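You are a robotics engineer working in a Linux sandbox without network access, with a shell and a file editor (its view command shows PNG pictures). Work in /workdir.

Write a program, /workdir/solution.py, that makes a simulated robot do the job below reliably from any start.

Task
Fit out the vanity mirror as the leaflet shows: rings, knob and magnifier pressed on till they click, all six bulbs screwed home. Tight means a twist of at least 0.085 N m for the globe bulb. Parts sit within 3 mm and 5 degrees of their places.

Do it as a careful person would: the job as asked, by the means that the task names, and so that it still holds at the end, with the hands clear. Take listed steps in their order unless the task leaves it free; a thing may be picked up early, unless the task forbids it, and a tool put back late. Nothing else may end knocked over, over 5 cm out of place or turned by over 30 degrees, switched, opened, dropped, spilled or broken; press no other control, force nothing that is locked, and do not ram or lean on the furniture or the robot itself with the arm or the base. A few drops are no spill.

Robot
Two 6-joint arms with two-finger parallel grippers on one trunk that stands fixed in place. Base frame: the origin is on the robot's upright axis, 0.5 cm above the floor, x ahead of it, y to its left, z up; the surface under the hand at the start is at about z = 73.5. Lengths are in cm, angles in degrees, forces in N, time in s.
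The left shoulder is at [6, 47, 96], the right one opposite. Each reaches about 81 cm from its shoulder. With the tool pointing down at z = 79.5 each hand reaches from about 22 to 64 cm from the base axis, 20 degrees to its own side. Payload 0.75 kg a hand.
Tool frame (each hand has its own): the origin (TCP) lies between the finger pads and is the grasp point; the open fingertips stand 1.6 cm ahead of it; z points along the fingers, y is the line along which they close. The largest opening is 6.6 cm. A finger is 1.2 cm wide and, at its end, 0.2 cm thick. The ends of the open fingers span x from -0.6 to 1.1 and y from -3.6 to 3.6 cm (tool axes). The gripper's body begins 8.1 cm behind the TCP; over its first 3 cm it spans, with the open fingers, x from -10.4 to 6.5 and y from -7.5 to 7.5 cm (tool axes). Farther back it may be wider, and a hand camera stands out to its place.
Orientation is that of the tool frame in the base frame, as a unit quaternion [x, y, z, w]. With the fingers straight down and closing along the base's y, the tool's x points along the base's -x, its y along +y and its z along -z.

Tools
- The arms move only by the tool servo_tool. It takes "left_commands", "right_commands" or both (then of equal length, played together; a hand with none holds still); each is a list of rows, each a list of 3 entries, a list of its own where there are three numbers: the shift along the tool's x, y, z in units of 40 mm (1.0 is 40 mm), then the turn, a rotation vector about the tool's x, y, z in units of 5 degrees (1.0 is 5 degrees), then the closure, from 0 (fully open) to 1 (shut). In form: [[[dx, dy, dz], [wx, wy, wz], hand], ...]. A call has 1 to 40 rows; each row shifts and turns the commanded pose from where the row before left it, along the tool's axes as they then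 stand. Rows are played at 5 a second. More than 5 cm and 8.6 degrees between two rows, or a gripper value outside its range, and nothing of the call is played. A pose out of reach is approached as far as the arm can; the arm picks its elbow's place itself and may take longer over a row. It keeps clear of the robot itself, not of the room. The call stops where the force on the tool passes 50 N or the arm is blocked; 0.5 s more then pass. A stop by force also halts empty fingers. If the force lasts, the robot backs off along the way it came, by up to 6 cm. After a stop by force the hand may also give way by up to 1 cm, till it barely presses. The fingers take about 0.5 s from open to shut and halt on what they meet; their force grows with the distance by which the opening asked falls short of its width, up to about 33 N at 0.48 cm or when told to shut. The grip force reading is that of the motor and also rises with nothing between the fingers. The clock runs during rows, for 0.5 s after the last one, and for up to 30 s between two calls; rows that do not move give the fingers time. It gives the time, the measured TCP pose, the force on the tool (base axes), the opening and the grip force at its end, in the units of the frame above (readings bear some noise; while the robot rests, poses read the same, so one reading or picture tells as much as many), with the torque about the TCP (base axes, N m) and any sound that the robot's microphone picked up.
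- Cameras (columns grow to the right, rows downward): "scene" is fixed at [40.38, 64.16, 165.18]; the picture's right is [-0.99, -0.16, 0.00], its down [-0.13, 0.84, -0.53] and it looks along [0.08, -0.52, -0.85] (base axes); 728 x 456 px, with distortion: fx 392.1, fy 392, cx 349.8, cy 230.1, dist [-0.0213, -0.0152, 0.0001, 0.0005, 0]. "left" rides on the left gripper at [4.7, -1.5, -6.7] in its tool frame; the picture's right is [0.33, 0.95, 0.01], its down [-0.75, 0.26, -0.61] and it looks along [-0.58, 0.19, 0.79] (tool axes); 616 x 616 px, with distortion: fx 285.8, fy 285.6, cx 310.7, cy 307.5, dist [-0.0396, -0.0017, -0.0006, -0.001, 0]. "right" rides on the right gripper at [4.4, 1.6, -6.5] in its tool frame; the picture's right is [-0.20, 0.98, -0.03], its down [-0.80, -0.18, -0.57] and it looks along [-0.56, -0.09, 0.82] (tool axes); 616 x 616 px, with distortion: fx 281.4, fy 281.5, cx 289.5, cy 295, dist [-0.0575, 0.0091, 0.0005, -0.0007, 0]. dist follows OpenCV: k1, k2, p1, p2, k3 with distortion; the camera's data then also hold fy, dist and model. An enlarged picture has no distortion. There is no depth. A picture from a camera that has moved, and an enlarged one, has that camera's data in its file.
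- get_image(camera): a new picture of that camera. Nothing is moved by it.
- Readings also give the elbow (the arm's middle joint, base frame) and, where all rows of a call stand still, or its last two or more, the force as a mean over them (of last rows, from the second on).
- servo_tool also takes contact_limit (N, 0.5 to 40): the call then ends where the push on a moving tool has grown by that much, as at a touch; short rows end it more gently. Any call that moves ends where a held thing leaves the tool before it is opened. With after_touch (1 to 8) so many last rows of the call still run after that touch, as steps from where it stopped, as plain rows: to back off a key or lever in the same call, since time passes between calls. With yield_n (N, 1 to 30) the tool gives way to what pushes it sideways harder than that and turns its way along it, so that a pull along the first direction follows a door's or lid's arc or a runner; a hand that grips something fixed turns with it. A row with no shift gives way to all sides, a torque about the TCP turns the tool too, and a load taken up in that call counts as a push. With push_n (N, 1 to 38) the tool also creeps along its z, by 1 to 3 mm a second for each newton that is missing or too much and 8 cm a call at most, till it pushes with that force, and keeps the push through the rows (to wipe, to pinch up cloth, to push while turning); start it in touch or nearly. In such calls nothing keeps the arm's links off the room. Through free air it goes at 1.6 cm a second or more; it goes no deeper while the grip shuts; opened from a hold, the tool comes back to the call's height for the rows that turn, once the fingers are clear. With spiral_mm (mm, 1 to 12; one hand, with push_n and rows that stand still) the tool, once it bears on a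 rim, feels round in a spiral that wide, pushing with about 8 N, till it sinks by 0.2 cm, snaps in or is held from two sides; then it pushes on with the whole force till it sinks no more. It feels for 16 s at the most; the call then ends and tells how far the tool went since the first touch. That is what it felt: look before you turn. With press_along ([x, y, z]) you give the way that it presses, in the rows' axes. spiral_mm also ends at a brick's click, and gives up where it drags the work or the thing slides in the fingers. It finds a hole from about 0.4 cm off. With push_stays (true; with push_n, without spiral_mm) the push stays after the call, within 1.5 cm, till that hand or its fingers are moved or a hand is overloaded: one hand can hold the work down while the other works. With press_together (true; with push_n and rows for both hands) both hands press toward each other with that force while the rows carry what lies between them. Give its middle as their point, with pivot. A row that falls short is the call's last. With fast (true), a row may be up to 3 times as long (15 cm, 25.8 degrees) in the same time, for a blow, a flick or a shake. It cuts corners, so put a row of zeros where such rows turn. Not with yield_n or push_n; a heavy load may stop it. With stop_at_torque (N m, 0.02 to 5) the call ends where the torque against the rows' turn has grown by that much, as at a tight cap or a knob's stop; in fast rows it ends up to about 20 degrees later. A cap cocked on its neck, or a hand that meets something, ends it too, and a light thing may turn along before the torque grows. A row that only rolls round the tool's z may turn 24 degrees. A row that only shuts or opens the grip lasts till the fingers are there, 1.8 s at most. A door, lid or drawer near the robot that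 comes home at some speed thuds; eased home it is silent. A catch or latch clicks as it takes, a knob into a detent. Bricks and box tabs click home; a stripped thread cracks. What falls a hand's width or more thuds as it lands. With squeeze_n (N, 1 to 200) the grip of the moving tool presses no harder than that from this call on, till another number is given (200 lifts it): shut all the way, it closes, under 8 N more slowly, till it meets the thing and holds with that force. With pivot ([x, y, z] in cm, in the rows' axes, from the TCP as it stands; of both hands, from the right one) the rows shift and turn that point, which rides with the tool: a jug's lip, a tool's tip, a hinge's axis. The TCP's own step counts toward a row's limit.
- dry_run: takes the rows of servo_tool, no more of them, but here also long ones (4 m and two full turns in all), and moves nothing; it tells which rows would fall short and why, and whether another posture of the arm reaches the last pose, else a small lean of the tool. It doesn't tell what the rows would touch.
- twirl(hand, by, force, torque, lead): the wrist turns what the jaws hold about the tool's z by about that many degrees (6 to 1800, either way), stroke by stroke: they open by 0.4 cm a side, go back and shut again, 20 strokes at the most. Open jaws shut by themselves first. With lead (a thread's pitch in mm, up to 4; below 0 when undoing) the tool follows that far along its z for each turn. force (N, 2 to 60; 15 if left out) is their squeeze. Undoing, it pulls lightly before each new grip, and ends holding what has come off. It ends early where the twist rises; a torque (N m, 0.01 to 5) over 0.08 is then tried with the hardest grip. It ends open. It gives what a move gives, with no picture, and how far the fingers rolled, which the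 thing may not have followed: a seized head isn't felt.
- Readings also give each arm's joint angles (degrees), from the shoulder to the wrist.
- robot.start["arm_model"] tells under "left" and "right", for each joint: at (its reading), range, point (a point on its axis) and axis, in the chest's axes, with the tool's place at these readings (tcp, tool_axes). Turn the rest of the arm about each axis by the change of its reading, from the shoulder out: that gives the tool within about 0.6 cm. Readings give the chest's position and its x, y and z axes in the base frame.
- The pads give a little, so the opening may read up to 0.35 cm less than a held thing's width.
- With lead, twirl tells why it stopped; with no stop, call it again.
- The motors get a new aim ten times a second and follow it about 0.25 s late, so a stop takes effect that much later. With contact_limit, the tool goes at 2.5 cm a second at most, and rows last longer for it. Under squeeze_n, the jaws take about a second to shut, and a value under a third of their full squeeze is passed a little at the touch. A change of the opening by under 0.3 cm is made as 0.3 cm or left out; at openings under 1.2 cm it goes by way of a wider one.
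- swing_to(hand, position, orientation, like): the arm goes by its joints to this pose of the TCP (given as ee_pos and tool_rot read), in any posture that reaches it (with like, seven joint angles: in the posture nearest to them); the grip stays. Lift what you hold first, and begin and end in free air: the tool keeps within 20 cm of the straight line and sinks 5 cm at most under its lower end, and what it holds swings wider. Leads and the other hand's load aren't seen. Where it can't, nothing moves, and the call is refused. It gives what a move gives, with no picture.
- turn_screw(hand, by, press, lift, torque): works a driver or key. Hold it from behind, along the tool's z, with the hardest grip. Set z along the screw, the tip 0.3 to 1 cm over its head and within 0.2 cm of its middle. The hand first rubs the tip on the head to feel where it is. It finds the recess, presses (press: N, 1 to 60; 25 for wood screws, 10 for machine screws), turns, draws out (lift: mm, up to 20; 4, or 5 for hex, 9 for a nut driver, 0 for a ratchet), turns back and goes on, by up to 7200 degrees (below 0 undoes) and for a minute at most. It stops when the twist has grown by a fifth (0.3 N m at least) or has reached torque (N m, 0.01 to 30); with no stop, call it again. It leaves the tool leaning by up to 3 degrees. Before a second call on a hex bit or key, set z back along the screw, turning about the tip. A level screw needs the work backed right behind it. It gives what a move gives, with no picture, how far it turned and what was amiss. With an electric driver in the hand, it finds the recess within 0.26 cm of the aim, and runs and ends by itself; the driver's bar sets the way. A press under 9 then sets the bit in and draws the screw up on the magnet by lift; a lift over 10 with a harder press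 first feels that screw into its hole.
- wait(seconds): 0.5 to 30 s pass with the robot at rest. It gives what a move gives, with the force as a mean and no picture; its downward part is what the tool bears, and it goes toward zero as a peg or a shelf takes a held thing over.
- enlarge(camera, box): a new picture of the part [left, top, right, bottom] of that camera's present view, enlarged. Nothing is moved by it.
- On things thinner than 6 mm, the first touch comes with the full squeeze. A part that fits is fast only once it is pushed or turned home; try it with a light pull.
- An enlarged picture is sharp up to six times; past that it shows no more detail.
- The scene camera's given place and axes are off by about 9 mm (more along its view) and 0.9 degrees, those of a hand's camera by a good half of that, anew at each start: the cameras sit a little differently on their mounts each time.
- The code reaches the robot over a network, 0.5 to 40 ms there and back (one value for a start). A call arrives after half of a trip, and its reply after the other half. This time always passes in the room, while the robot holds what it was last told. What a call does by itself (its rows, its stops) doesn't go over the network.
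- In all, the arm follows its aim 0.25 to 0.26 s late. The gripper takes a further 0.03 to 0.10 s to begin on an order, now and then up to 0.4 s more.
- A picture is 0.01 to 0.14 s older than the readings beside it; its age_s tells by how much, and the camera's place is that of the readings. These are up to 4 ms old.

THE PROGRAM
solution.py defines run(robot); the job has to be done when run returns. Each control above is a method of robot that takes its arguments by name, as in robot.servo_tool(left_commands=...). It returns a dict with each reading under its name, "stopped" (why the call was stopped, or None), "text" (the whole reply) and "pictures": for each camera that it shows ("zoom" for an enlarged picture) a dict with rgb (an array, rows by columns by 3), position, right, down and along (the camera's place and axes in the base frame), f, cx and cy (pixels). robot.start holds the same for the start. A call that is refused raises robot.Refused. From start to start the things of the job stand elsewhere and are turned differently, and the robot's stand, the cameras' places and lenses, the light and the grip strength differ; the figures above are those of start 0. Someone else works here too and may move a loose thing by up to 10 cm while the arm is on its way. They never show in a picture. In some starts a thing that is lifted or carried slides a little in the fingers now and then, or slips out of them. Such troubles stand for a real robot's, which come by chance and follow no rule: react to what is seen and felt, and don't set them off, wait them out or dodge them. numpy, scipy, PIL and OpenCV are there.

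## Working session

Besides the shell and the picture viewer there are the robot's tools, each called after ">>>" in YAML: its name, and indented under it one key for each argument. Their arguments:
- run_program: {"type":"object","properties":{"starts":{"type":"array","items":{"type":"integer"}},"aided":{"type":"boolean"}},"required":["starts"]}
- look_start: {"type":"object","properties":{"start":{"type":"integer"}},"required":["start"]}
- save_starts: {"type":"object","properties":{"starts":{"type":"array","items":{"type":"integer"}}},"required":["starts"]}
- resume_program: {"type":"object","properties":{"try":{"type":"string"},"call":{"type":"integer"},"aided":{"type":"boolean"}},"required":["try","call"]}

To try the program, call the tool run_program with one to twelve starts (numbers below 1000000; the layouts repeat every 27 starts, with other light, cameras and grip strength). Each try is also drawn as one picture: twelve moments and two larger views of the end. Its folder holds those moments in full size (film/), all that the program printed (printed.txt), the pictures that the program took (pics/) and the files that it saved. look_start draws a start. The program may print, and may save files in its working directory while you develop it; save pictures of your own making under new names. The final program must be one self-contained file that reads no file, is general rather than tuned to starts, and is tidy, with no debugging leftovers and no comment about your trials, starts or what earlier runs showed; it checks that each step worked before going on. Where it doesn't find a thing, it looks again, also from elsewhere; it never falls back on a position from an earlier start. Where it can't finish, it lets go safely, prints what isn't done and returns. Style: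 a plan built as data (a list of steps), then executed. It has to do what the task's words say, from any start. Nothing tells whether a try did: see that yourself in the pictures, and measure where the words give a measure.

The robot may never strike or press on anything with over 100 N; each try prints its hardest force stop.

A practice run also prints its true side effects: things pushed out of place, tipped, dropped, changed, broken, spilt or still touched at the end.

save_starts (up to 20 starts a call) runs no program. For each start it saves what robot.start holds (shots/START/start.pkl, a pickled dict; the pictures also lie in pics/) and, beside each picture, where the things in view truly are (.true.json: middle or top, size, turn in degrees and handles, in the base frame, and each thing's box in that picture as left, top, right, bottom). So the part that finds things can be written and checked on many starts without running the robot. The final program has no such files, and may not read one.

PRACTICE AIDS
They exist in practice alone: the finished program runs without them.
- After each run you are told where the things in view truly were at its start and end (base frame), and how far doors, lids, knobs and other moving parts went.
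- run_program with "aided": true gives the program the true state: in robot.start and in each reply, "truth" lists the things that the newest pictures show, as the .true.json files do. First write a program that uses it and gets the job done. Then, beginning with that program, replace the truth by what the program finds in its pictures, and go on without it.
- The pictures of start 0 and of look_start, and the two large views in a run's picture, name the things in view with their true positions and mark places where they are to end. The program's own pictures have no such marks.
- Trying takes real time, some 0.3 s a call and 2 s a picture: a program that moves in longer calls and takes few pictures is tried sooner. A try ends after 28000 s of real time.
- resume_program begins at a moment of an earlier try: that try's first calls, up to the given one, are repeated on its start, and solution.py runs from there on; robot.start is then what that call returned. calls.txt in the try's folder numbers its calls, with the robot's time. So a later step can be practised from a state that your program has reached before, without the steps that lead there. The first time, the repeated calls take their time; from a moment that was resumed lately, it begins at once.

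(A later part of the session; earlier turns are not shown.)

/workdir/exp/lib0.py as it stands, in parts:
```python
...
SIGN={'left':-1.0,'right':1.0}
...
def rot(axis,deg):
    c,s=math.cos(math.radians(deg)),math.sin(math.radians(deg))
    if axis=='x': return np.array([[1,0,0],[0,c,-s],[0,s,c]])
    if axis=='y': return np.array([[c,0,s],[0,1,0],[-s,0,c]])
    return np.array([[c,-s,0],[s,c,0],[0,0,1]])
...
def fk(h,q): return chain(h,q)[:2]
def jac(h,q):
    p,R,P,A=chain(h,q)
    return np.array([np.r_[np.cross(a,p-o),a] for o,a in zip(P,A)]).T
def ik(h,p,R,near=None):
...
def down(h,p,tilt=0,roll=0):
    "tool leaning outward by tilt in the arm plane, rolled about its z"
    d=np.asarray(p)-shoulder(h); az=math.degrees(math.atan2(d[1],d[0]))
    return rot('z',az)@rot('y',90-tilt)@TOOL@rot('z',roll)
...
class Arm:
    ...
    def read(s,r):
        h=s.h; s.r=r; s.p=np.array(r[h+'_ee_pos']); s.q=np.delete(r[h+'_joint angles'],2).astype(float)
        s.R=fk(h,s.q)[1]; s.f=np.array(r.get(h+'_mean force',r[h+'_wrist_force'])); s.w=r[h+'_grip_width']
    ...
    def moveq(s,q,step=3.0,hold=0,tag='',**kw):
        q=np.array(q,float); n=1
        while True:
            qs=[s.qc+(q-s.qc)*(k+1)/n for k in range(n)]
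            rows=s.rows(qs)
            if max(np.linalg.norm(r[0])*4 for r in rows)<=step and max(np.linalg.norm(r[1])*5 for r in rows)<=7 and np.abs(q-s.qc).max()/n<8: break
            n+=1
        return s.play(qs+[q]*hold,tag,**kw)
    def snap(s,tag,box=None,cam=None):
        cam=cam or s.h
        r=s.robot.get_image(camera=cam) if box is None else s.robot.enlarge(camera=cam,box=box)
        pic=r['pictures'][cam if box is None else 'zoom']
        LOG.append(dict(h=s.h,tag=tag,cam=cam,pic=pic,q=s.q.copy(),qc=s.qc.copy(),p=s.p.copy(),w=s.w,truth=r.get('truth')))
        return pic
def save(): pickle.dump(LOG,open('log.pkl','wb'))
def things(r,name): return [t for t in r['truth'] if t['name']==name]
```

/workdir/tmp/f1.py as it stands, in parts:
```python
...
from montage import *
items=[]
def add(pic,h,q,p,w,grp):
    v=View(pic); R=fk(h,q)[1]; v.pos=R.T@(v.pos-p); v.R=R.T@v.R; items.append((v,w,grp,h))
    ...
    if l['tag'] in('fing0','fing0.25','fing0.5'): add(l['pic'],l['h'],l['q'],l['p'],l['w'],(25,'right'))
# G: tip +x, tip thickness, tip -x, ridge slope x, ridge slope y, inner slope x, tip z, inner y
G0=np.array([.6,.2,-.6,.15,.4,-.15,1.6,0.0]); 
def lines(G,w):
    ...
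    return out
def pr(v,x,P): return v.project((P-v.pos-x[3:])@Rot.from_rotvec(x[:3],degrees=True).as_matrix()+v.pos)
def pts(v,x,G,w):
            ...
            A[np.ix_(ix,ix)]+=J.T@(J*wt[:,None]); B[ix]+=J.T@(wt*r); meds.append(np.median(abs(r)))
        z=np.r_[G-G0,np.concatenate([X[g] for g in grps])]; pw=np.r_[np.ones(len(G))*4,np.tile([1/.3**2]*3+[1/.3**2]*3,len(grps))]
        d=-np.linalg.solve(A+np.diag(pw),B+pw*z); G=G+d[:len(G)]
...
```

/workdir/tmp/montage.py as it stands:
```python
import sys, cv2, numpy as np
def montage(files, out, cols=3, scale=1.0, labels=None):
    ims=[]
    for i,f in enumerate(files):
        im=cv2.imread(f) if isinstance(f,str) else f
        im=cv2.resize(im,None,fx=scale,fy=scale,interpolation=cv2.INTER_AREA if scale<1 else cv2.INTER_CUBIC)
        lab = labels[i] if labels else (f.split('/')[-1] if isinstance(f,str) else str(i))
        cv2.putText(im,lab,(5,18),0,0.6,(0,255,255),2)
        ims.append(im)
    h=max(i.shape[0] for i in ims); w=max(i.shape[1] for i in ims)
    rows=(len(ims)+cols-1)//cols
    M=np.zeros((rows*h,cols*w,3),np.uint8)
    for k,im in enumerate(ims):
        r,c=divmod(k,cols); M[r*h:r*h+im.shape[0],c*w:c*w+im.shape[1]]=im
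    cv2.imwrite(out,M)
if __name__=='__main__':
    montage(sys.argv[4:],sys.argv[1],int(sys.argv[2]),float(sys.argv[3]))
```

View /workdir/tmp/m0.png

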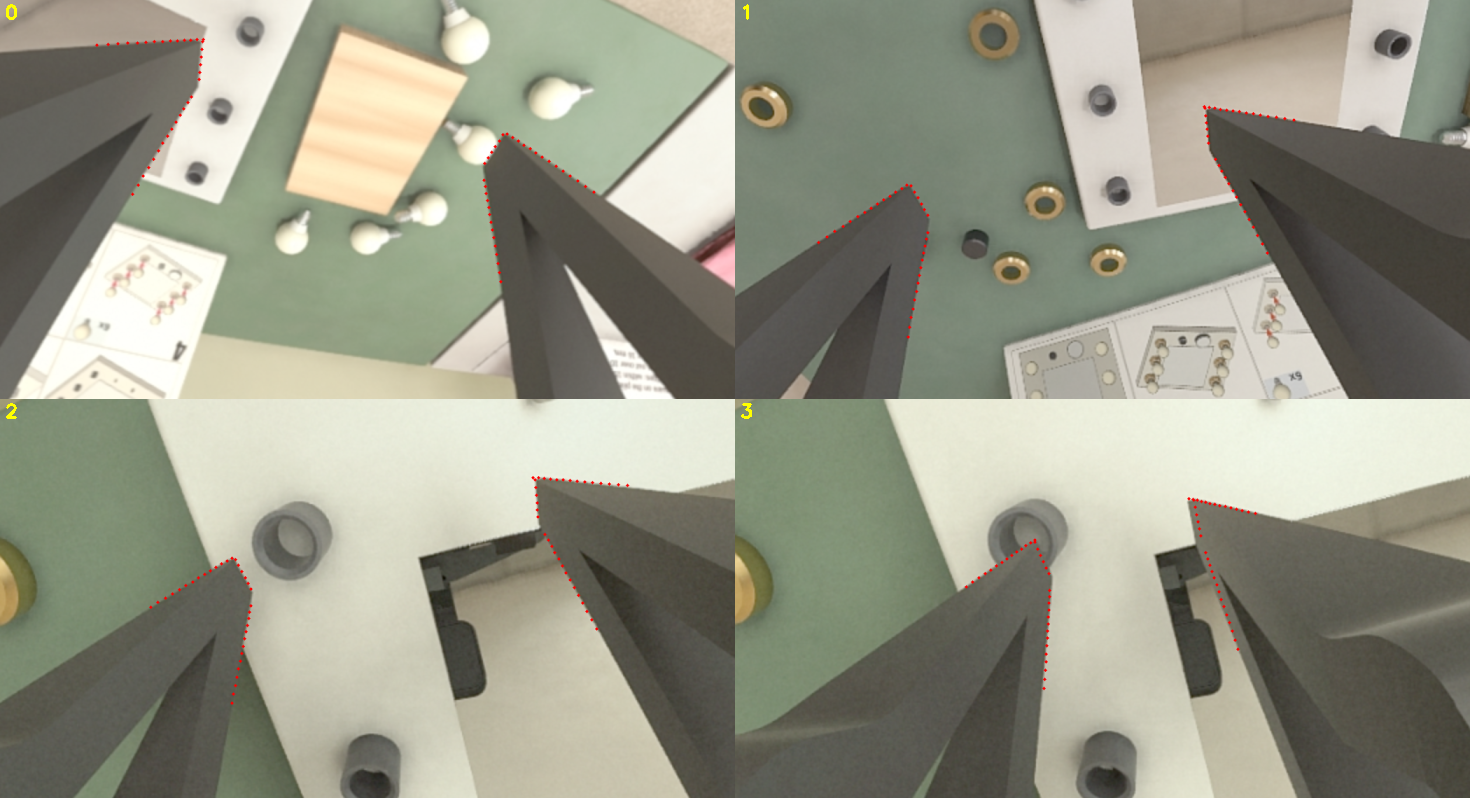

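```bash
cd /workdir; cat > exp/e3.py <<'E'
def run(robot):
    arms={h:Arm(robot,h) for h in SIGN}
    m=things(robot.start,'vanity mirror')[0]; c=np.array(m['centre']); Rm=rot('z',m['yaw']); zt=m['foot_top_z'][0]
    for h,a in arms.items(): a.moveq([10,0,80,0,90,10])
    def go(a,p,tilt,roll=0):
        q=ik(a.h,p,down(a.h,p,tilt,roll)); a.moveq(q,hold=2)
    rng=np.random.default_rng(1)
    K=np.array([30,60,120,10,35,10.])
    for h,a in arms.items():
        go(a,np.array([42,-SIGN[h]*40,95.]),0)
        for g in(0,.3,.6):
            a.grip=g; a.moveq(a.qc,hold=5); a.snap(f'fing{g}')
        a.grip=1
        P=c+[0,-SIGN[h]*3,0]; P[2]=zt+2.6+1.5
        go(a,P+[0,0,10],20); go(a,P+[0,0,1],20); go(a,P+[0,0,-1.5],20); q0=a.q.copy(); a.snap('touch')
        for F in([0,0,-5],[0,0,-10],[0,0,-15],[0,0,-20],[3,0,-20],[0,3,-20],[-3,0,-20],[0,-3,-20],[0,0,-25],[0,0,-15],[0,0,-5]):
            J=jac(h,a.q); qc=a.q+np.degrees(J[:3].T@F/100/K); a.moveq(qc,step=1,hold=3); a.moveq(qc,hold=5,tag='press')
            print(h,F,a.qc-a.q,a.f,a.r[h+'_torque'],a.p,a.q-q0)
            if F in([0,0,-10],[0,0,-25]): a.snap('press')
        go(a,P+[0,0,10],20); a.grip=0; a.moveq([10,0,80,0,90,10])
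    save()
E
cat exp/lib0.py exp/vis0.py exp/e3.py > solution.py
```

```text
(no output)
```

>>> run_program:
  starts: [12]
  aided: true

```text
start 12: the program ran to its end; ended at 126 s after 76 calls; force stops 1, the hardest at 62 N; side effects: none; picture: runs/008_start12/film.png
truly, at the start (base frame, cm): vanity mirror middle [43.3, -9.2, 76.7], turned -80.0 degrees; trim ring middle [35.1, -40.6, 75.3], turned 120.0 degrees; trim ring middle [50.5, -35.4, 75.3], turned -115.0 degrees; trim ring middle [40.3, -35.7, 75.3], turned 3.0 degrees; trim ring middle [59.4, -28.1, 75.3], turned 178.0 degrees; trim ring middle [69.0, -41.4, 75.3], turned 169.0 degrees; trim ring middle [56.9, -37.1, 75.3], turned 14.0 degrees; globe bulb middle [28.3, 11.6, 76.2], turned -177.0 degrees; globe bulb middle [45.3, 11.3, 76.2], turned 70.0 degrees; globe bulb middle [30.3, 32.6, 76.2], turned 15.0 degrees; globe bulb middle [60.6, 27.4, 76.2], turned 109.0 degrees; globe bulb middle [25.5, 19.2, 76.1], turned 157.0 degrees; globe bulb middle [59.3, 13.3, 76.1], turned -91.0 degrees; dimmer knob middle [34.0, -31.1, 75.5], turned 101.0 degrees; magnifying mirror middle [58.9, -50.1, 75.4], turned -15.0 degrees; bulb rack middle [39.3, 18.9, 75.7], turned -84.0 degrees
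truly, at the end (base frame, cm): vanity mirror middle [43.6, -8.8, 76.7], turned -79.0 degrees; trim ring middle [35.1, -40.6, 75.3], turned 120.0 degrees; trim ring middle [50.5, -35.4, 75.3], turned -115.0 degrees; trim ring middle [40.3, -35.7, 75.3], turned 3.0 degrees; trim ring middle [59.4, -28.1, 75.3], turned 178.0 degrees; trim ring middle [69.0, -41.4, 75.3], turned 169.0 degrees; trim ring middle [56.9, -37.1, 75.3], turned 14.0 degrees; globe bulb middle [28.3, 11.6, 76.2], turned -177.0 degrees; globe bulb middle [45.3, 11.3, 76.2], turned 70.0 degrees; globe bulb middle [30.3, 32.6, 76.2], turned 15.0 degrees; globe bulb middle [60.6, 27.4, 76.2], turned 109.0 degrees; globe bulb middle [25.5, 19.2, 76.1], turned 157.0 degrees; globe bulb middle [59.3, 13.3, 76.1], turned -91.0 degrees; dimmer knob middle [34.0, -31.1, 75.5], turned 101.0 degrees; magnifying mirror middle [58.9, -50.1, 75.4], turned -15.0 degrees
 12.04  5.11  2.72  1.2   0.  ] [ 3.17 16.28 18.14] [-0.1, -0.16, -0.05] [43.62 -6.22 78.7 ] [ 0.   2.8 -6.2 -0.1  5.9  0.1]
left [0, -3, -20] [ 2.16 11.14  4.9   1.83 -0.17 -0.  ] [-6.8  25.59 19.23] [0.12, -0.06, -0.01] [43.66 -6.29 78.67] [ 0.   3.7 -8.  -0.1  7.3  0.1]
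left [0, 0, -25] [ 0.   15.37  4.93  0.13  1.93  0.1 ] [-9.28 16.48 33.41] [0.08, 0.01, 0.01] [43.68 -6.27 78.69] [ 0.   3.9 -8.7 -0.1  7.8  0. ]
left [0, 0, -15] [-0.3  10.65 -0.46 -0.32  3.96  0.1 ] [  7.42 -10.57  -2.21] [0.13, 0.04, -0.02] [43.28 -6.51 78.69] [ 0.3  2.6 -5.7  0.3  5.3 -0.1]
left [0, 0, -5] [-0.6  12.11 -4.05  0.09  5.81 -0.3 ] [ 5.35 -7.35 -1.76] [0.06, 0.03, 0.03] [43.76 -8.39 86.62] [ 0.9 -6.4 -0.8  0.2  0.   0.2]
right [0, 0, -5] [ 0.2   2.45  0.81 -1.02  0.28  0.9 ] [ 2.28 -1.6  26.37] [-0.23, 0.07, 0.05] [ 43.34 -11.78  78.96] [-0.2  0.  -0.1  1.   0.3 -0.9]
right [0, 0, -10] [ 0.1   4.9   1.31 -0.72  1.15  0.5 ] [ 4.76  0.19 36.62] [-0.14, -0.04, 0.06] [ 43.36 -11.81  78.98] [-0.3  0.   0.   1.6  0.3 -1.4]
right [0, 0, -15] [ 0.1   7.35  2.12 -0.64  1.72  0.3 ] [ 7.8   2.7  45.01] [-0.05, -0.13, 0.07] [ 43.37 -11.84  78.98] [-0.4  0.   0.   2.   0.3 -1.7]
STOPPED stopped in row 3 (right hand): the arm was blocked (hand on something outside); the commanded pose is now the measured one
right [0, 0, -20] [ 0.    9.7   2.92 -0.88  2.3   0.4 ] [-1.55 -0.5   6.76] [-0.08, 0.18, 0.01] [ 43.34 -11.76  78.97] [-0.4  0.1 -0.1  2.5  0.3 -2.1]
right [3, 0, -20] [ 0.08  9.44  2.42 -2.5   1.99  1.9 ] [-1.01 -0.27 -0.73] [-0.11, 0.04, 0.01] [ 44.59 -12.89  79.04] [-2.5  0.1 -0.1  3.5 -0.1 -4. ]
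right [0, 3, -20] [ 0.41  9.51  2.47 -1.43  2.18  1.1 ] [ 0.07  0.01 -0.55] [-0.11, 0.12, 0.0] [ 43.4  -11.39  79.08] [-0.7  0.1 -0.1  5.6 -0.5 -5.1]
right [-3, 0, -20] [ 0.44 10.22  3.25 -0.19  2.49  0.3 ] [0.93 0.42 0.83] [0.1, -0.09, 0.0] [ 42.14 -10.46  79.01] [ 0.9  0.1 -0.1  5.9  0.1 -5.4]
right [0, -3, -20] [-1.37 10.16  3.11 -2.25  2.66  0.7 ] [-4.75  5.33  4.96] [0.22, -0.03, -0.06] [ 42.56 -10.96  78.97] [ 0.2  0.1  0.   6.   0.3 -6.1]
right [0, 0, -25] [ 0.1  12.25  3.82 -1.17  2.33  0.7 ] [-4.32 -2.35 16.12] [0.09, -0.14, 0.04] [ 42.57 -10.99  78.96] [ 0.1  0.1 -0.3  6.   0.8 -6.8]
right [0, 0, -15] [ 0.2   8.65  2.12 -1.02  2.18  1.  ] [ 1.03  1.01 -2.84] [-0.1, 0.12, 0.03] [ 43.04 -10.72  80.24] [-0.1 -1.2 -0.3  6.3  0.3 -7.8]
right [0, 0, -5] [ 0.1   9.08  0.83 -1.35  3.11  1.1 ] [ 0.11  0.55 -3.06] [-0.07, 0.09, 0.01] [44.76 -9.16 86.84] [-0.2 -7.8 -0.4  7.4 -2.2 -8.9]
```

```bash
cd /workdir; head -8 runs/008_start12/printed.txt | cut -c1-220; python3 - <<'E'
import pickle
L=[l for l in pickle.load(open('/workdir/runs/008_start12/log.pkl','rb')) if 'r' in l]
import numpy as np
np.set_printoptions(precision=2,suppress=True,linewidth=200)
for l in L[2:12]: print(l['tag'],l['qc'],l['qc']-l['q'],l['r']['left_wrist_force'],l['r']['left_ee_pos'],l['r']['stopped'])
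E
```

```text
left [0, 0, -5] [0.   3.01 1.26 0.02 0.17 0.  ] [-3.19  3.88 19.85] [0.07, 0.17, 0.02] [43.63 -6.23 78.7 ] [ 0.   0.1 -0.4  0.   0.4  0. ]
left [0, 0, -10] [ 0.1   5.73  2.72 -0.07  0.03  0.1 ] [-8.48 11.73 32.47] [-0.14, -0.11, 0.01] [43.67 -6.21 78.72] [-0.1  0.6 -1.4  0.1  1.5 -0.1]
STOPPED stopped in row 7 (left hand): the force on the tool passed its limit at 62 N (the readings are from after the stop); the commanded pose is now the measured one
left [0, 0, -15] [-0.1   9.53  2.47  0.02  1.64  0.  ] [-6.36  8.87  0.1 ] [-0.15, -0.03, 0.02] [43.58 -6.24 78.85] [ 0.   0.4 -1.3  0.1  1.5 -0.1]
left [0, 0, -20] [ 0.   12.05  3.93 -0.07  1.7   0.1 ] [-5.83  8.74 15.81] [-0.13, -0.04, 0.0] [43.58 -6.22 78.7 ] [ 0.   0.8 -1.8  0.2  2.  -0.2]
left [3, 0, -20] [-3.05 11.55  4.5  -2.36  0.63 -0.1 ] [-15.09   1.31  18.19] [0.25, 0.3, 0.0] [43.6  -6.27 78.7 ] [ 0.   1.4 -3.1  0.2  3.  -0.1]
left [0, 3, -20] [-2.15 12.16  5.31 -1.68  1.39 -0.2 ] [-11.92   2.76  17.85] [-0.18, -0.06, 0.04] [43.62 -6.25 78.71] [ 0.   2.1 -4.7  0.2  4.5  0.1]
left [-3, 0, -20] [ 3.05 12.04  5.11  2.72  1.2   0.  ] [ 3.17 16.28 18.14] [-0.1, -0.16, -0.05] [43.62 -6.22 78.7 ] [ 0.   2.8 -6.2 -0.1  5.9  0.1]
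 [ 11.     4.98 105.31   0.    69.72   0.  ] [ 0.5   0.88  0.21 -0.9  -0.18  0.3 ] [-1.1, 0.8, 1.8] [42.09, 40.01, 95.63] None
 [ 11.     4.98 105.31   0.    69.72   0.  ] [ 0.5   0.78  0.21 -0.9  -0.18  0.3 ] [0.1, 0.2, 2.0] [42.09, 40.01, 95.63] None
 [ 11.     4.98 105.31   0.    69.72   0.  ] [ 0.5   0.68  0.21 -0.9  -0.18  0.5 ] [-1.3, -0.5, 2.0] [42.09, 40.01, 95.56] None
 [ 11.     4.98 105.31   0.    69.72   0.  ] [ 0.5   0.58  0.21 -0.9  -0.18  0.5 ] [-2.3, 0.2, 0.8] [42.06, 40.02, 95.48] None
 [54.96 55.74 35.21  0.   69.04 -0.  ] [ 0.16  0.54 -0.29  0.1  -0.36 -0.  ] [-7.0, 11.5, -0.9] [43.37, -5.99, 89.08] None
 [54.96 60.36 43.52  0.   56.12 -0.  ] [ 0.16  0.36  0.62  0.1  -0.38 -0.  ] [2.1, -2.3, 2.8] [43.64, -6.29, 80.49] None
 [54.96 62.64 43.88  0.   53.48  0.  ] [ 0.16  0.94  0.98  0.2  -1.62 -0.1 ] [-10.0, 14.8, 17.7] [43.63, -6.26, 78.67] None
 [54.8  64.81 43.76 -0.18 55.67  0.1 ] [0.   3.01 1.26 0.02 0.17 0.  ] [-3.0, 3.4, 19.9] [43.63, -6.23, 78.7] None
press [54.8  64.81 43.76 -0.18 55.67  0.1 ] [0.   3.01 1.26 0.02 0.17 0.  ] [-3.1, 3.8, 18.6] [43.63, -6.23, 78.7] None
 [54.8  68.03 44.22 -0.17 56.63  0.1 ] [ 0.1   5.73  2.72 -0.07  0.03  0.1 ] [-8.5, 10.9, 32.1] [43.67, -6.21, 78.72] None
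```

```bash
cd /workdir; cat > exp/e4.py <<'E'
def run(robot):
    h='left'; a=Arm(robot,h)
    m=things(robot.start,'vanity mirror')[0]; zt=m['foot_top_z'][0]
    a.grip=1; a.moveq([10,0,80,0,90,10])
    def sw(p):
        R=down(h,p,10,0); r=robot.swing_to(hand=h,position=list(p),orientation=list(Rot.from_matrix(R).as_quat())); a.read(r); a.qc=ik(h,p,R); return R
    def pr(tag):
        J=jac(h,a.q); J[:3]/=100; print(tag,a.r['t'],'dq',a.qc-a.q,'tau',-J.T@np.r_[a.f,a.r[h+'_torque']],'F',a.f,'p',a.p,'dp',fk(h,a.qc)[0]-a.p)
    p=np.array([52,44,zt+6.]); R=sw(p); pr('swing')
    for z in [3,2.5,2,1.6,1.2,.8,.4,0,-.5,-1,-1,-1,-2,-3,-2,-1,0,1,2,3]:
        p[2]=zt+z; a.moveq(ik(h,p,R),hold=4); pr(f'z {z}')
        if z in(2.5,-3): a.snap('z')
    p[2]=zt+2; a.moveq(ik(h,p,R),hold=2)
    for f in(5,10,20):
        r=robot.servo_tool(left_commands=[[[0,0,0],[0,0,0],1]]*10,push_n=f); a.read(r); pr(f'push {f}'); print([l for l in r['text'].split('\n') if not l.startswith(('left_','right_','chest'))])
        r=robot.wait(seconds=1); a.read(r); pr('wait')
    p[2]=zt+6; r=robot.servo_tool(left_commands=[[[0,0,-.25],[0,0,0],1]]*4); a.read(r); pr('up')
    save()
E
cat exp/lib0.py exp/vis0.py exp/e4.py > solution.py
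```

```text
(no output)
```

>>> run_program:
  starts: [12]
  aided: true

```text
start 12: the program ran to its end; ended at 50 s after 32 calls; force stops 1, the hardest at 59 N; side effects: none; picture: runs/009_start12/film.png
truly, at the start (base frame, cm): vanity mirror middle [43.3, -9.2, 76.7], turned -80.0 degrees; trim ring middle [35.1, -40.6, 75.3], turned 120.0 degrees; trim ring middle [50.5, -35.4, 75.3], turned -115.0 degrees; trim ring middle [40.3, -35.7, 75.3], turned 3.0 degrees; trim ring middle [59.4, -28.1, 75.3], turned 178.0 degrees; trim ring middle [69.0, -41.4, 75.3], turned 169.0 degrees; trim ring middle [56.9, -37.1, 75.3], turned 14.0 degrees; globe bulb middle [28.3, 11.6, 76.2], turned -177.0 degrees; globe bulb middle [45.3, 11.3, 76.2], turned 70.0 degrees; globe bulb middle [30.3, 32.6, 76.2], turned 15.0 degrees; globe bulb middle [60.6, 27.4, 76.2], turned 109.0 degrees; globe bulb middle [25.5, 19.2, 76.1], turned 157.0 degrees; globe bulb middle [59.3, 13.3, 76.1], turned -91.0 degrees; dimmer knob middle [34.0, -31.1, 75.5], turned 101.0 degrees; magnifying mirror middle [58.9, -50.1, 75.4], turned -15.0 degrees; bulb rack middle [39.3, 18.9, 75.7], turned -84.0 degrees
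truly, at the end (base frame, cm): vanity mirror middle [43.3, -9.2, 76.7], turned -80.0 degrees; trim ring middle [35.1, -40.6, 75.3], turned 120.0 degrees; trim ring middle [50.5, -35.4, 75.3], turned -115.0 degrees; trim ring middle [40.3, -35.7, 75.3], turned 3.0 degrees; trim ring middle [59.4, -28.1, 75.3], turned 178.0 degrees; trim ring middle [69.0, -41.4, 75.3], turned 169.0 degrees; trim ring middle [56.9, -37.1, 75.3], turned 14.0 degrees; globe bulb middle [28.3, 11.6, 76.2], turned -177.0 degrees; globe bulb middle [45.3, 11.3, 76.2], turned 70.0 degrees; globe bulb middle [30.3, 32.6, 76.2], turned 15.0 degrees; globe bulb middle [60.6, 27.4, 76.2], turned 109.0 degrees; globe bulb middle [25.5, 19.2, 76.1], turned 157.0 degrees; globe bulb middle [59.3, 13.3, 76.1], turned -91.0 degrees; dimmer knob middle [34.0, -31.1, 75.5], turned 101.0 degrees; magnifying mirror middle [58.9, -50.1, 75.4], turned -15.0 degrees; bulb rack middle [39.3, 18.9, 75.7], turned -84.0 degrees
37.05] p [52.26 43.88 76.26] dp [-0.26  0.12 -4.66]
z -2 27.5 dq [-0.17  5.07 -0.54  0.2  -3.73 -0.5 ] tau [-0.48  8.89 -1.95 -0.04 -3.4   0.07] F [-21.16   0.53  28.92] p [52.24 43.87 76.26] dp [-0.24  0.13 -3.66]
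z -1 29.0 dq [-0.17  3.73 -0.34  0.1  -2.69 -0.5 ] tau [-0.76  4.57  0.7  -0.15 -0.66  0.02] F [-5.66 -1.21 12.29] p [52.18 43.85 76.3 ] dp [-0.18  0.15 -2.7 ]
z 0 30.6 dq [-0.17  2.42 -0.2   0.1  -2.12 -0.5 ] tau [-0.09  0.68  1.7  -0.1   0.99 -0.05] F [ 4.   -0.56 -0.74] p [52.01 43.87 76.32] dp [-0.01  0.13 -1.72]
z 1 32.1 dq [-0.17  1.54 -0.12  0.1  -2.52 -0.5 ] tau [-0.16 -1.06  0.4  -0.07  0.61 -0.02] F [ 2.84 -0.58 -3.9 ] p [51.59 43.92 76.64] dp [ 0.41  0.08 -1.04]
z 2 33.6 dq [-0.17  1.59 -0.11  0.1  -2.38 -0.5 ] tau [-0.05 -0.71  0.94 -0.06  0.87 -0.02] F [ 4.   -0.4  -3.59] p [51.61 43.92 77.69] dp [ 0.39  0.08 -1.09]
z 3 35.1 dq [-0.17  1.47 -0.16  0.1  -2.51 -0.5 ] tau [-0.01 -1.23 -0.08 -0.04  0.42 -0.03] F [ 1.66 -0.21 -3.78] p [51.5  43.91 78.57] dp [ 0.5   0.09 -0.97]
push 5 38.8 dq [-0.17 -0.31  0.69  0.2  -0.08 -0.5 ] tau [ 0.03 -0.19 -1.58 -0.09 -1.02 -0.07] F [-4.54  0.25  1.91] p [52.36 43.85 76.61] dp [-0.36  0.15 -0.01]
['t: 38.8', "left joints allow a turn about the tool's z of: [170.0, -170.0]", 'stops so far: 1, the hardest at 59 N']
wait 40.3 dq [-0.17 -0.31  0.69  0.2   0.02 -0.5 ] tau [ 0.05 -0.06 -1.65 -0.07 -1.1  -0.07] F [-5.    0.3   2.39] p [52.37 43.85 76.61] dp [-0.37  0.15 -0.01]
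push 10 42.9 dq [-0.17 -0.91  0.89  0.2   0.12 -0.5 ] tau [-0.25  3.51 -1.64 -0.02 -1.9   0.03] F [-11.18   0.27  12.6 ] p [52.4  43.86 76.27] dp [-0.4   0.14  0.33]
['t: 42.9', "left joints allow a turn about the tool's z of: [170.0, -170.0]", 'stops so far: 1, the hardest at 59 N']
wait 44.4 dq [-0.17 -0.91  0.89  0.2   0.12 -0.5 ] tau [-0.57  3.69  0.12 -0.13 -0.9  -0.01] F [-5.83 -0.85 10.7 ] p [52.4  43.86 76.27] dp [-0.4   0.14  0.33]
push 20 46.9 dq [-0.17 -0.91  0.99  0.2   0.12 -0.5 ] tau [ 0.08  5.63 -2.7  -0.02 -3.07 -0.04] F [-18.2    1.32  20.25] p [52.43 43.87 76.25] dp [-0.43  0.13  0.35]
['t: 46.9', "left joints allow a turn about the tool's z of: [170.0, -170.0]", 'stops so far: 1, the hardest at 59 N']
wait 48.4 dq [-0.17 -0.91  0.99  0.2   0.12 -0.5 ] tau [-0.02  6.23 -2.44 -0.01 -3.02 -0.  ] F [-18.52   1.2   21.53] p [52.43 43.87 76.25] dp [-0.43  0.13  0.35]
up 49.8 dq [-0.17  2.09  0.29  0.2  -2.98 -0.5 ] tau [-0.2  -0.55  1.55 -0.06  1.19  0.  ] F [ 5.8 -0.8 -3.8] p [51.87 43.9  78.22] dp [ 0.13  0.1  -1.62]
```

```bash
cd /workdir; d=$(ls -d runs/*start12 | tail -1); head -14 $d/printed.txt | cut -c1-220
```

```text
swing 4.8 dq [-0.27 -0.09  0.03  0.2  -0.24 -0.6 ] tau [-0.31  0.92  0.75 -0.14  0.11 -0.03] F [ 0.9 -0.8  2. ] p [51.92 43.87 80.54] dp [0.08 0.13 0.06]
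z 3 6.6 dq [-0.17 -0.23  0.14  0.3  -0.21 -0.6 ] tau [-0.04  1.07  0.96 -0.11  0.18 -0.07] F [ 1.53 -0.33  2.13] p [51.96 43.91 77.47] dp [0.04 0.09 0.13]
z 2.5 8.1 dq [-0.17 -0.27  0.18  0.3  -0.4  -0.5 ] tau [-0.02  0.94  0.41 -0.07 -0.12 -0.04] F [-0.02 -0.14  2.48] p [51.87 43.91 76.91] dp [0.13 0.09 0.19]
z 2 9.7 dq [-0.17 -0.21  0.19  0.3  -0.18 -0.5 ] tau [ 0.02  1.19  1.05 -0.05  0.2  -0.06] F [ 1.67 -0.2   2.32] p [52.   43.9  76.53] dp [0.   0.1  0.07]
z 1.6 11.2 dq [-0.17  0.13  0.19  0.3  -0.42 -0.5 ] tau [-0.16  2.56  1.02 -0.08 -0.17 -0.05] F [-0.72 -0.4   6.39] p [52.   43.92 76.32] dp [ 0.    0.08 -0.12]
z 1.2 12.7 dq [-0.17  0.67  0.09  0.3  -0.85 -0.5 ] tau [-0.11  4.53  0.66 -0.08 -0.95 -0.03] F [-5.03  0.03 12.86] p [52.01 43.93 76.31] dp [-0.01  0.07 -0.51]
z 0.8 14.2 dq [-0.17  1.12  0.07  0.3  -1.28 -0.5 ] tau [ 0.    7.63  0.1  -0.07 -2.13 -0.05] F [-11.84   0.69  22.9 ] p [52.03 43.94 76.29] dp [-0.03  0.06 -0.89]
z 0.4 15.8 dq [-0.17  1.67 -0.06  0.3  -1.61 -0.5 ] tau [-0.48 10.37 -0.19 -0.14 -3.05 -0.04] F [-17.26   0.03  31.53] p [52.05 43.95 76.27] dp [-0.05  0.05 -1.27]
z 0 17.3 dq [-0.17  2.32 -0.1   0.3  -1.92 -0.5 ] tau [ 0.01 13.05  0.02 -0.04 -3.63 -0.05] F [-20.98   1.3   39.14] p [52.05 43.93 76.26] dp [-0.05  0.07 -1.66]
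STOPPED stopped in row 3 (left hand): the force on the tool passed its limit at 59 N (the readings are from after the stop); the commanded pose is now the measured one
z -0.5 18.3 dq [-0.27  3.12 -0.26  0.2  -2.66 -0.6 ] tau [ 0.12 14.61 -0.5   0.04 -3.79  0.01] F [-26.52   2.11  43.21] p [52.01 43.84 76.29] dp [-0.01  0.16 -2.19]
z -1 19.8 dq [-0.17  3.83 -0.34  0.2  -2.89 -0.6 ] tau [-0.1   0.59 -0.36 -0.11 -0.45 -0.06] F [-1.96 -0.2   2.43] p [52.17 43.85 76.35] dp [-0.17  0.15 -2.75]
z -1 21.3 dq [-0.17  3.83 -0.34  0.2  -2.89 -0.6 ] tau [-0.13  0.46 -0.34 -0.05 -0.43 -0.01] F [-1.62 -0.17  2.09] p [52.17 43.85 76.35] dp [-0.17  0.15 -2.75]
z -1 22.9 dq [-0.17  3.83 -0.34  0.2  -2.89 -0.6 ] tau [-0.1   0.54 -0.24 -0.05 -0.37 -0.03] F [-1.45 -0.18  2.14] p [52.17 43.85 76.35] dp [-0.17  0.15 -2.75]
```

```bash
cd /workdir
python3 - <<'E'
s=open('/workdir/tmp/f1.py').read()
s=s.replace("# G: tip","""for l in pickle.load(open('runs/008_start12/log.pkl','rb')):
    if l['tag'].startswith('fing'): add(l['pic'],l['h'],l['q'],l['p'],l['w'],(12,l['h']))
# G: tip""")
a=s.index("G0=np.array"); b=s.index("def pr(v")
s=s[:a]+'''G0=np.array([.7,0,-.5,.1,.24,.34,-.17,0.0]*2+[1.6])
def lines(G,w):
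    out=[]
    for s,g in((-1,G[:8]),(1,G[8:16])):
        y=s*w/2; a=np.array([g[0],y+s*g[1],G[16]]); b=np.array([g[2],y+s*g[3],G[16]]); 
        inside=np.array([0,y+s*.6,0.5])
        for p,q,n,t0 in((a,a+np.array([g[4],s*g[5],-1])*3.0,14,.12),(b,b+np.array([g[6],s*g[7],-1])*3.5,14,.1),(a,b,6,.35)):
            t=np.linspace(t0,.88,n)[:,None]; out.append((p+(q-p)*t,inside))
    return out
'''+s[b:]
s=s.replace("np.ones(len(G))*4","np.ones(len(G)-1)*4,PZ").replace("items=[]","items=[]; PZ=float(sys.argv[1])")
open('/workdir/tmp/f1.py','w').write(s)
E
python3 tmp/f1.py 4 | tail -5;  python3 tmp/f1.py 1e6 | tail -5
```

```text
7 [0.937, 0.064, -0.107, 0.048, 0.194, 0.451, -0.338, 0.087, 0.936, -0.011, -0.103, -0.031, 0.188, 0.472, -0.343, 0.092, 1.832] 0.1 0.71
[-0.02  0.06 -0.1  -0.02  0.01 -0.05] [ 0.07 -0.02  0.05  0.   -0.    0.05] [0.28 0.22 0.31 0.42 0.31 0.64] [0.69 0.64 0.6  1.28 0.77 1.7 ]
[0.09 0.09 0.11 0.09 0.12 0.11 0.1  0.1  0.15 0.15 0.07 0.09 0.13 0.08 0.09 0.11 0.1  0.08 0.08 0.1  0.07 0.1  0.1  0.07 0.56 0.71 0.1  0.05 0.1  0.09 0.12 0.09 0.09 0.07 0.09 0.13 0.1  0.07 0.08
 0.08 0.08 0.12 0.08 0.08 0.1  0.11 0.1  0.08 0.09 0.1  0.07 0.59 0.09 0.09 0.12 0.31 0.41 0.33 0.18 0.23 0.27 0.26 0.31]
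[-0.02  0.26 -0.42 -0.24 -0.    0.35] [ 0.57  0.11  0.41  0.34 -0.09 -0.22]
7 [0.946, 0.066, -0.097, 0.05, 0.196, 0.448, -0.338, 0.087, 0.948, -0.021, -0.09, -0.04, 0.188, 0.473, -0.344, 0.093, 1.6] 0.1 0.76
[-0.02  0.05 -0.12 -0.01 -0.   -0.28] [ 0.07 -0.04  0.1  -0.    0.   -0.12] [0.29 0.22 0.38 0.41 0.31 0.6 ] [0.66 0.6  1.59 1.27 0.78 1.41]
[0.09 0.09 0.1  0.07 0.1  0.12 0.1  0.11 0.12 0.14 0.08 0.09 0.11 0.09 0.08 0.11 0.1  0.08 0.07 0.08 0.1  0.12 0.1  0.08 0.52 0.76 0.1  0.06 0.09 0.08 0.15 0.09 0.1  0.07 0.09 0.12 0.09 0.08 0.07
 0.07 0.08 0.11 0.08 0.32 0.08 0.11 0.1  0.06 0.09 0.1  0.1  0.62 0.08 0.08 0.13 0.28 0.41 0.32 0.18 0.23 0.22 0.24 0.29]
[-0.02  0.28 -0.43 -0.23 -0.01  0.12] [ 0.59  0.1   0.41  0.35 -0.09 -0.44]
```

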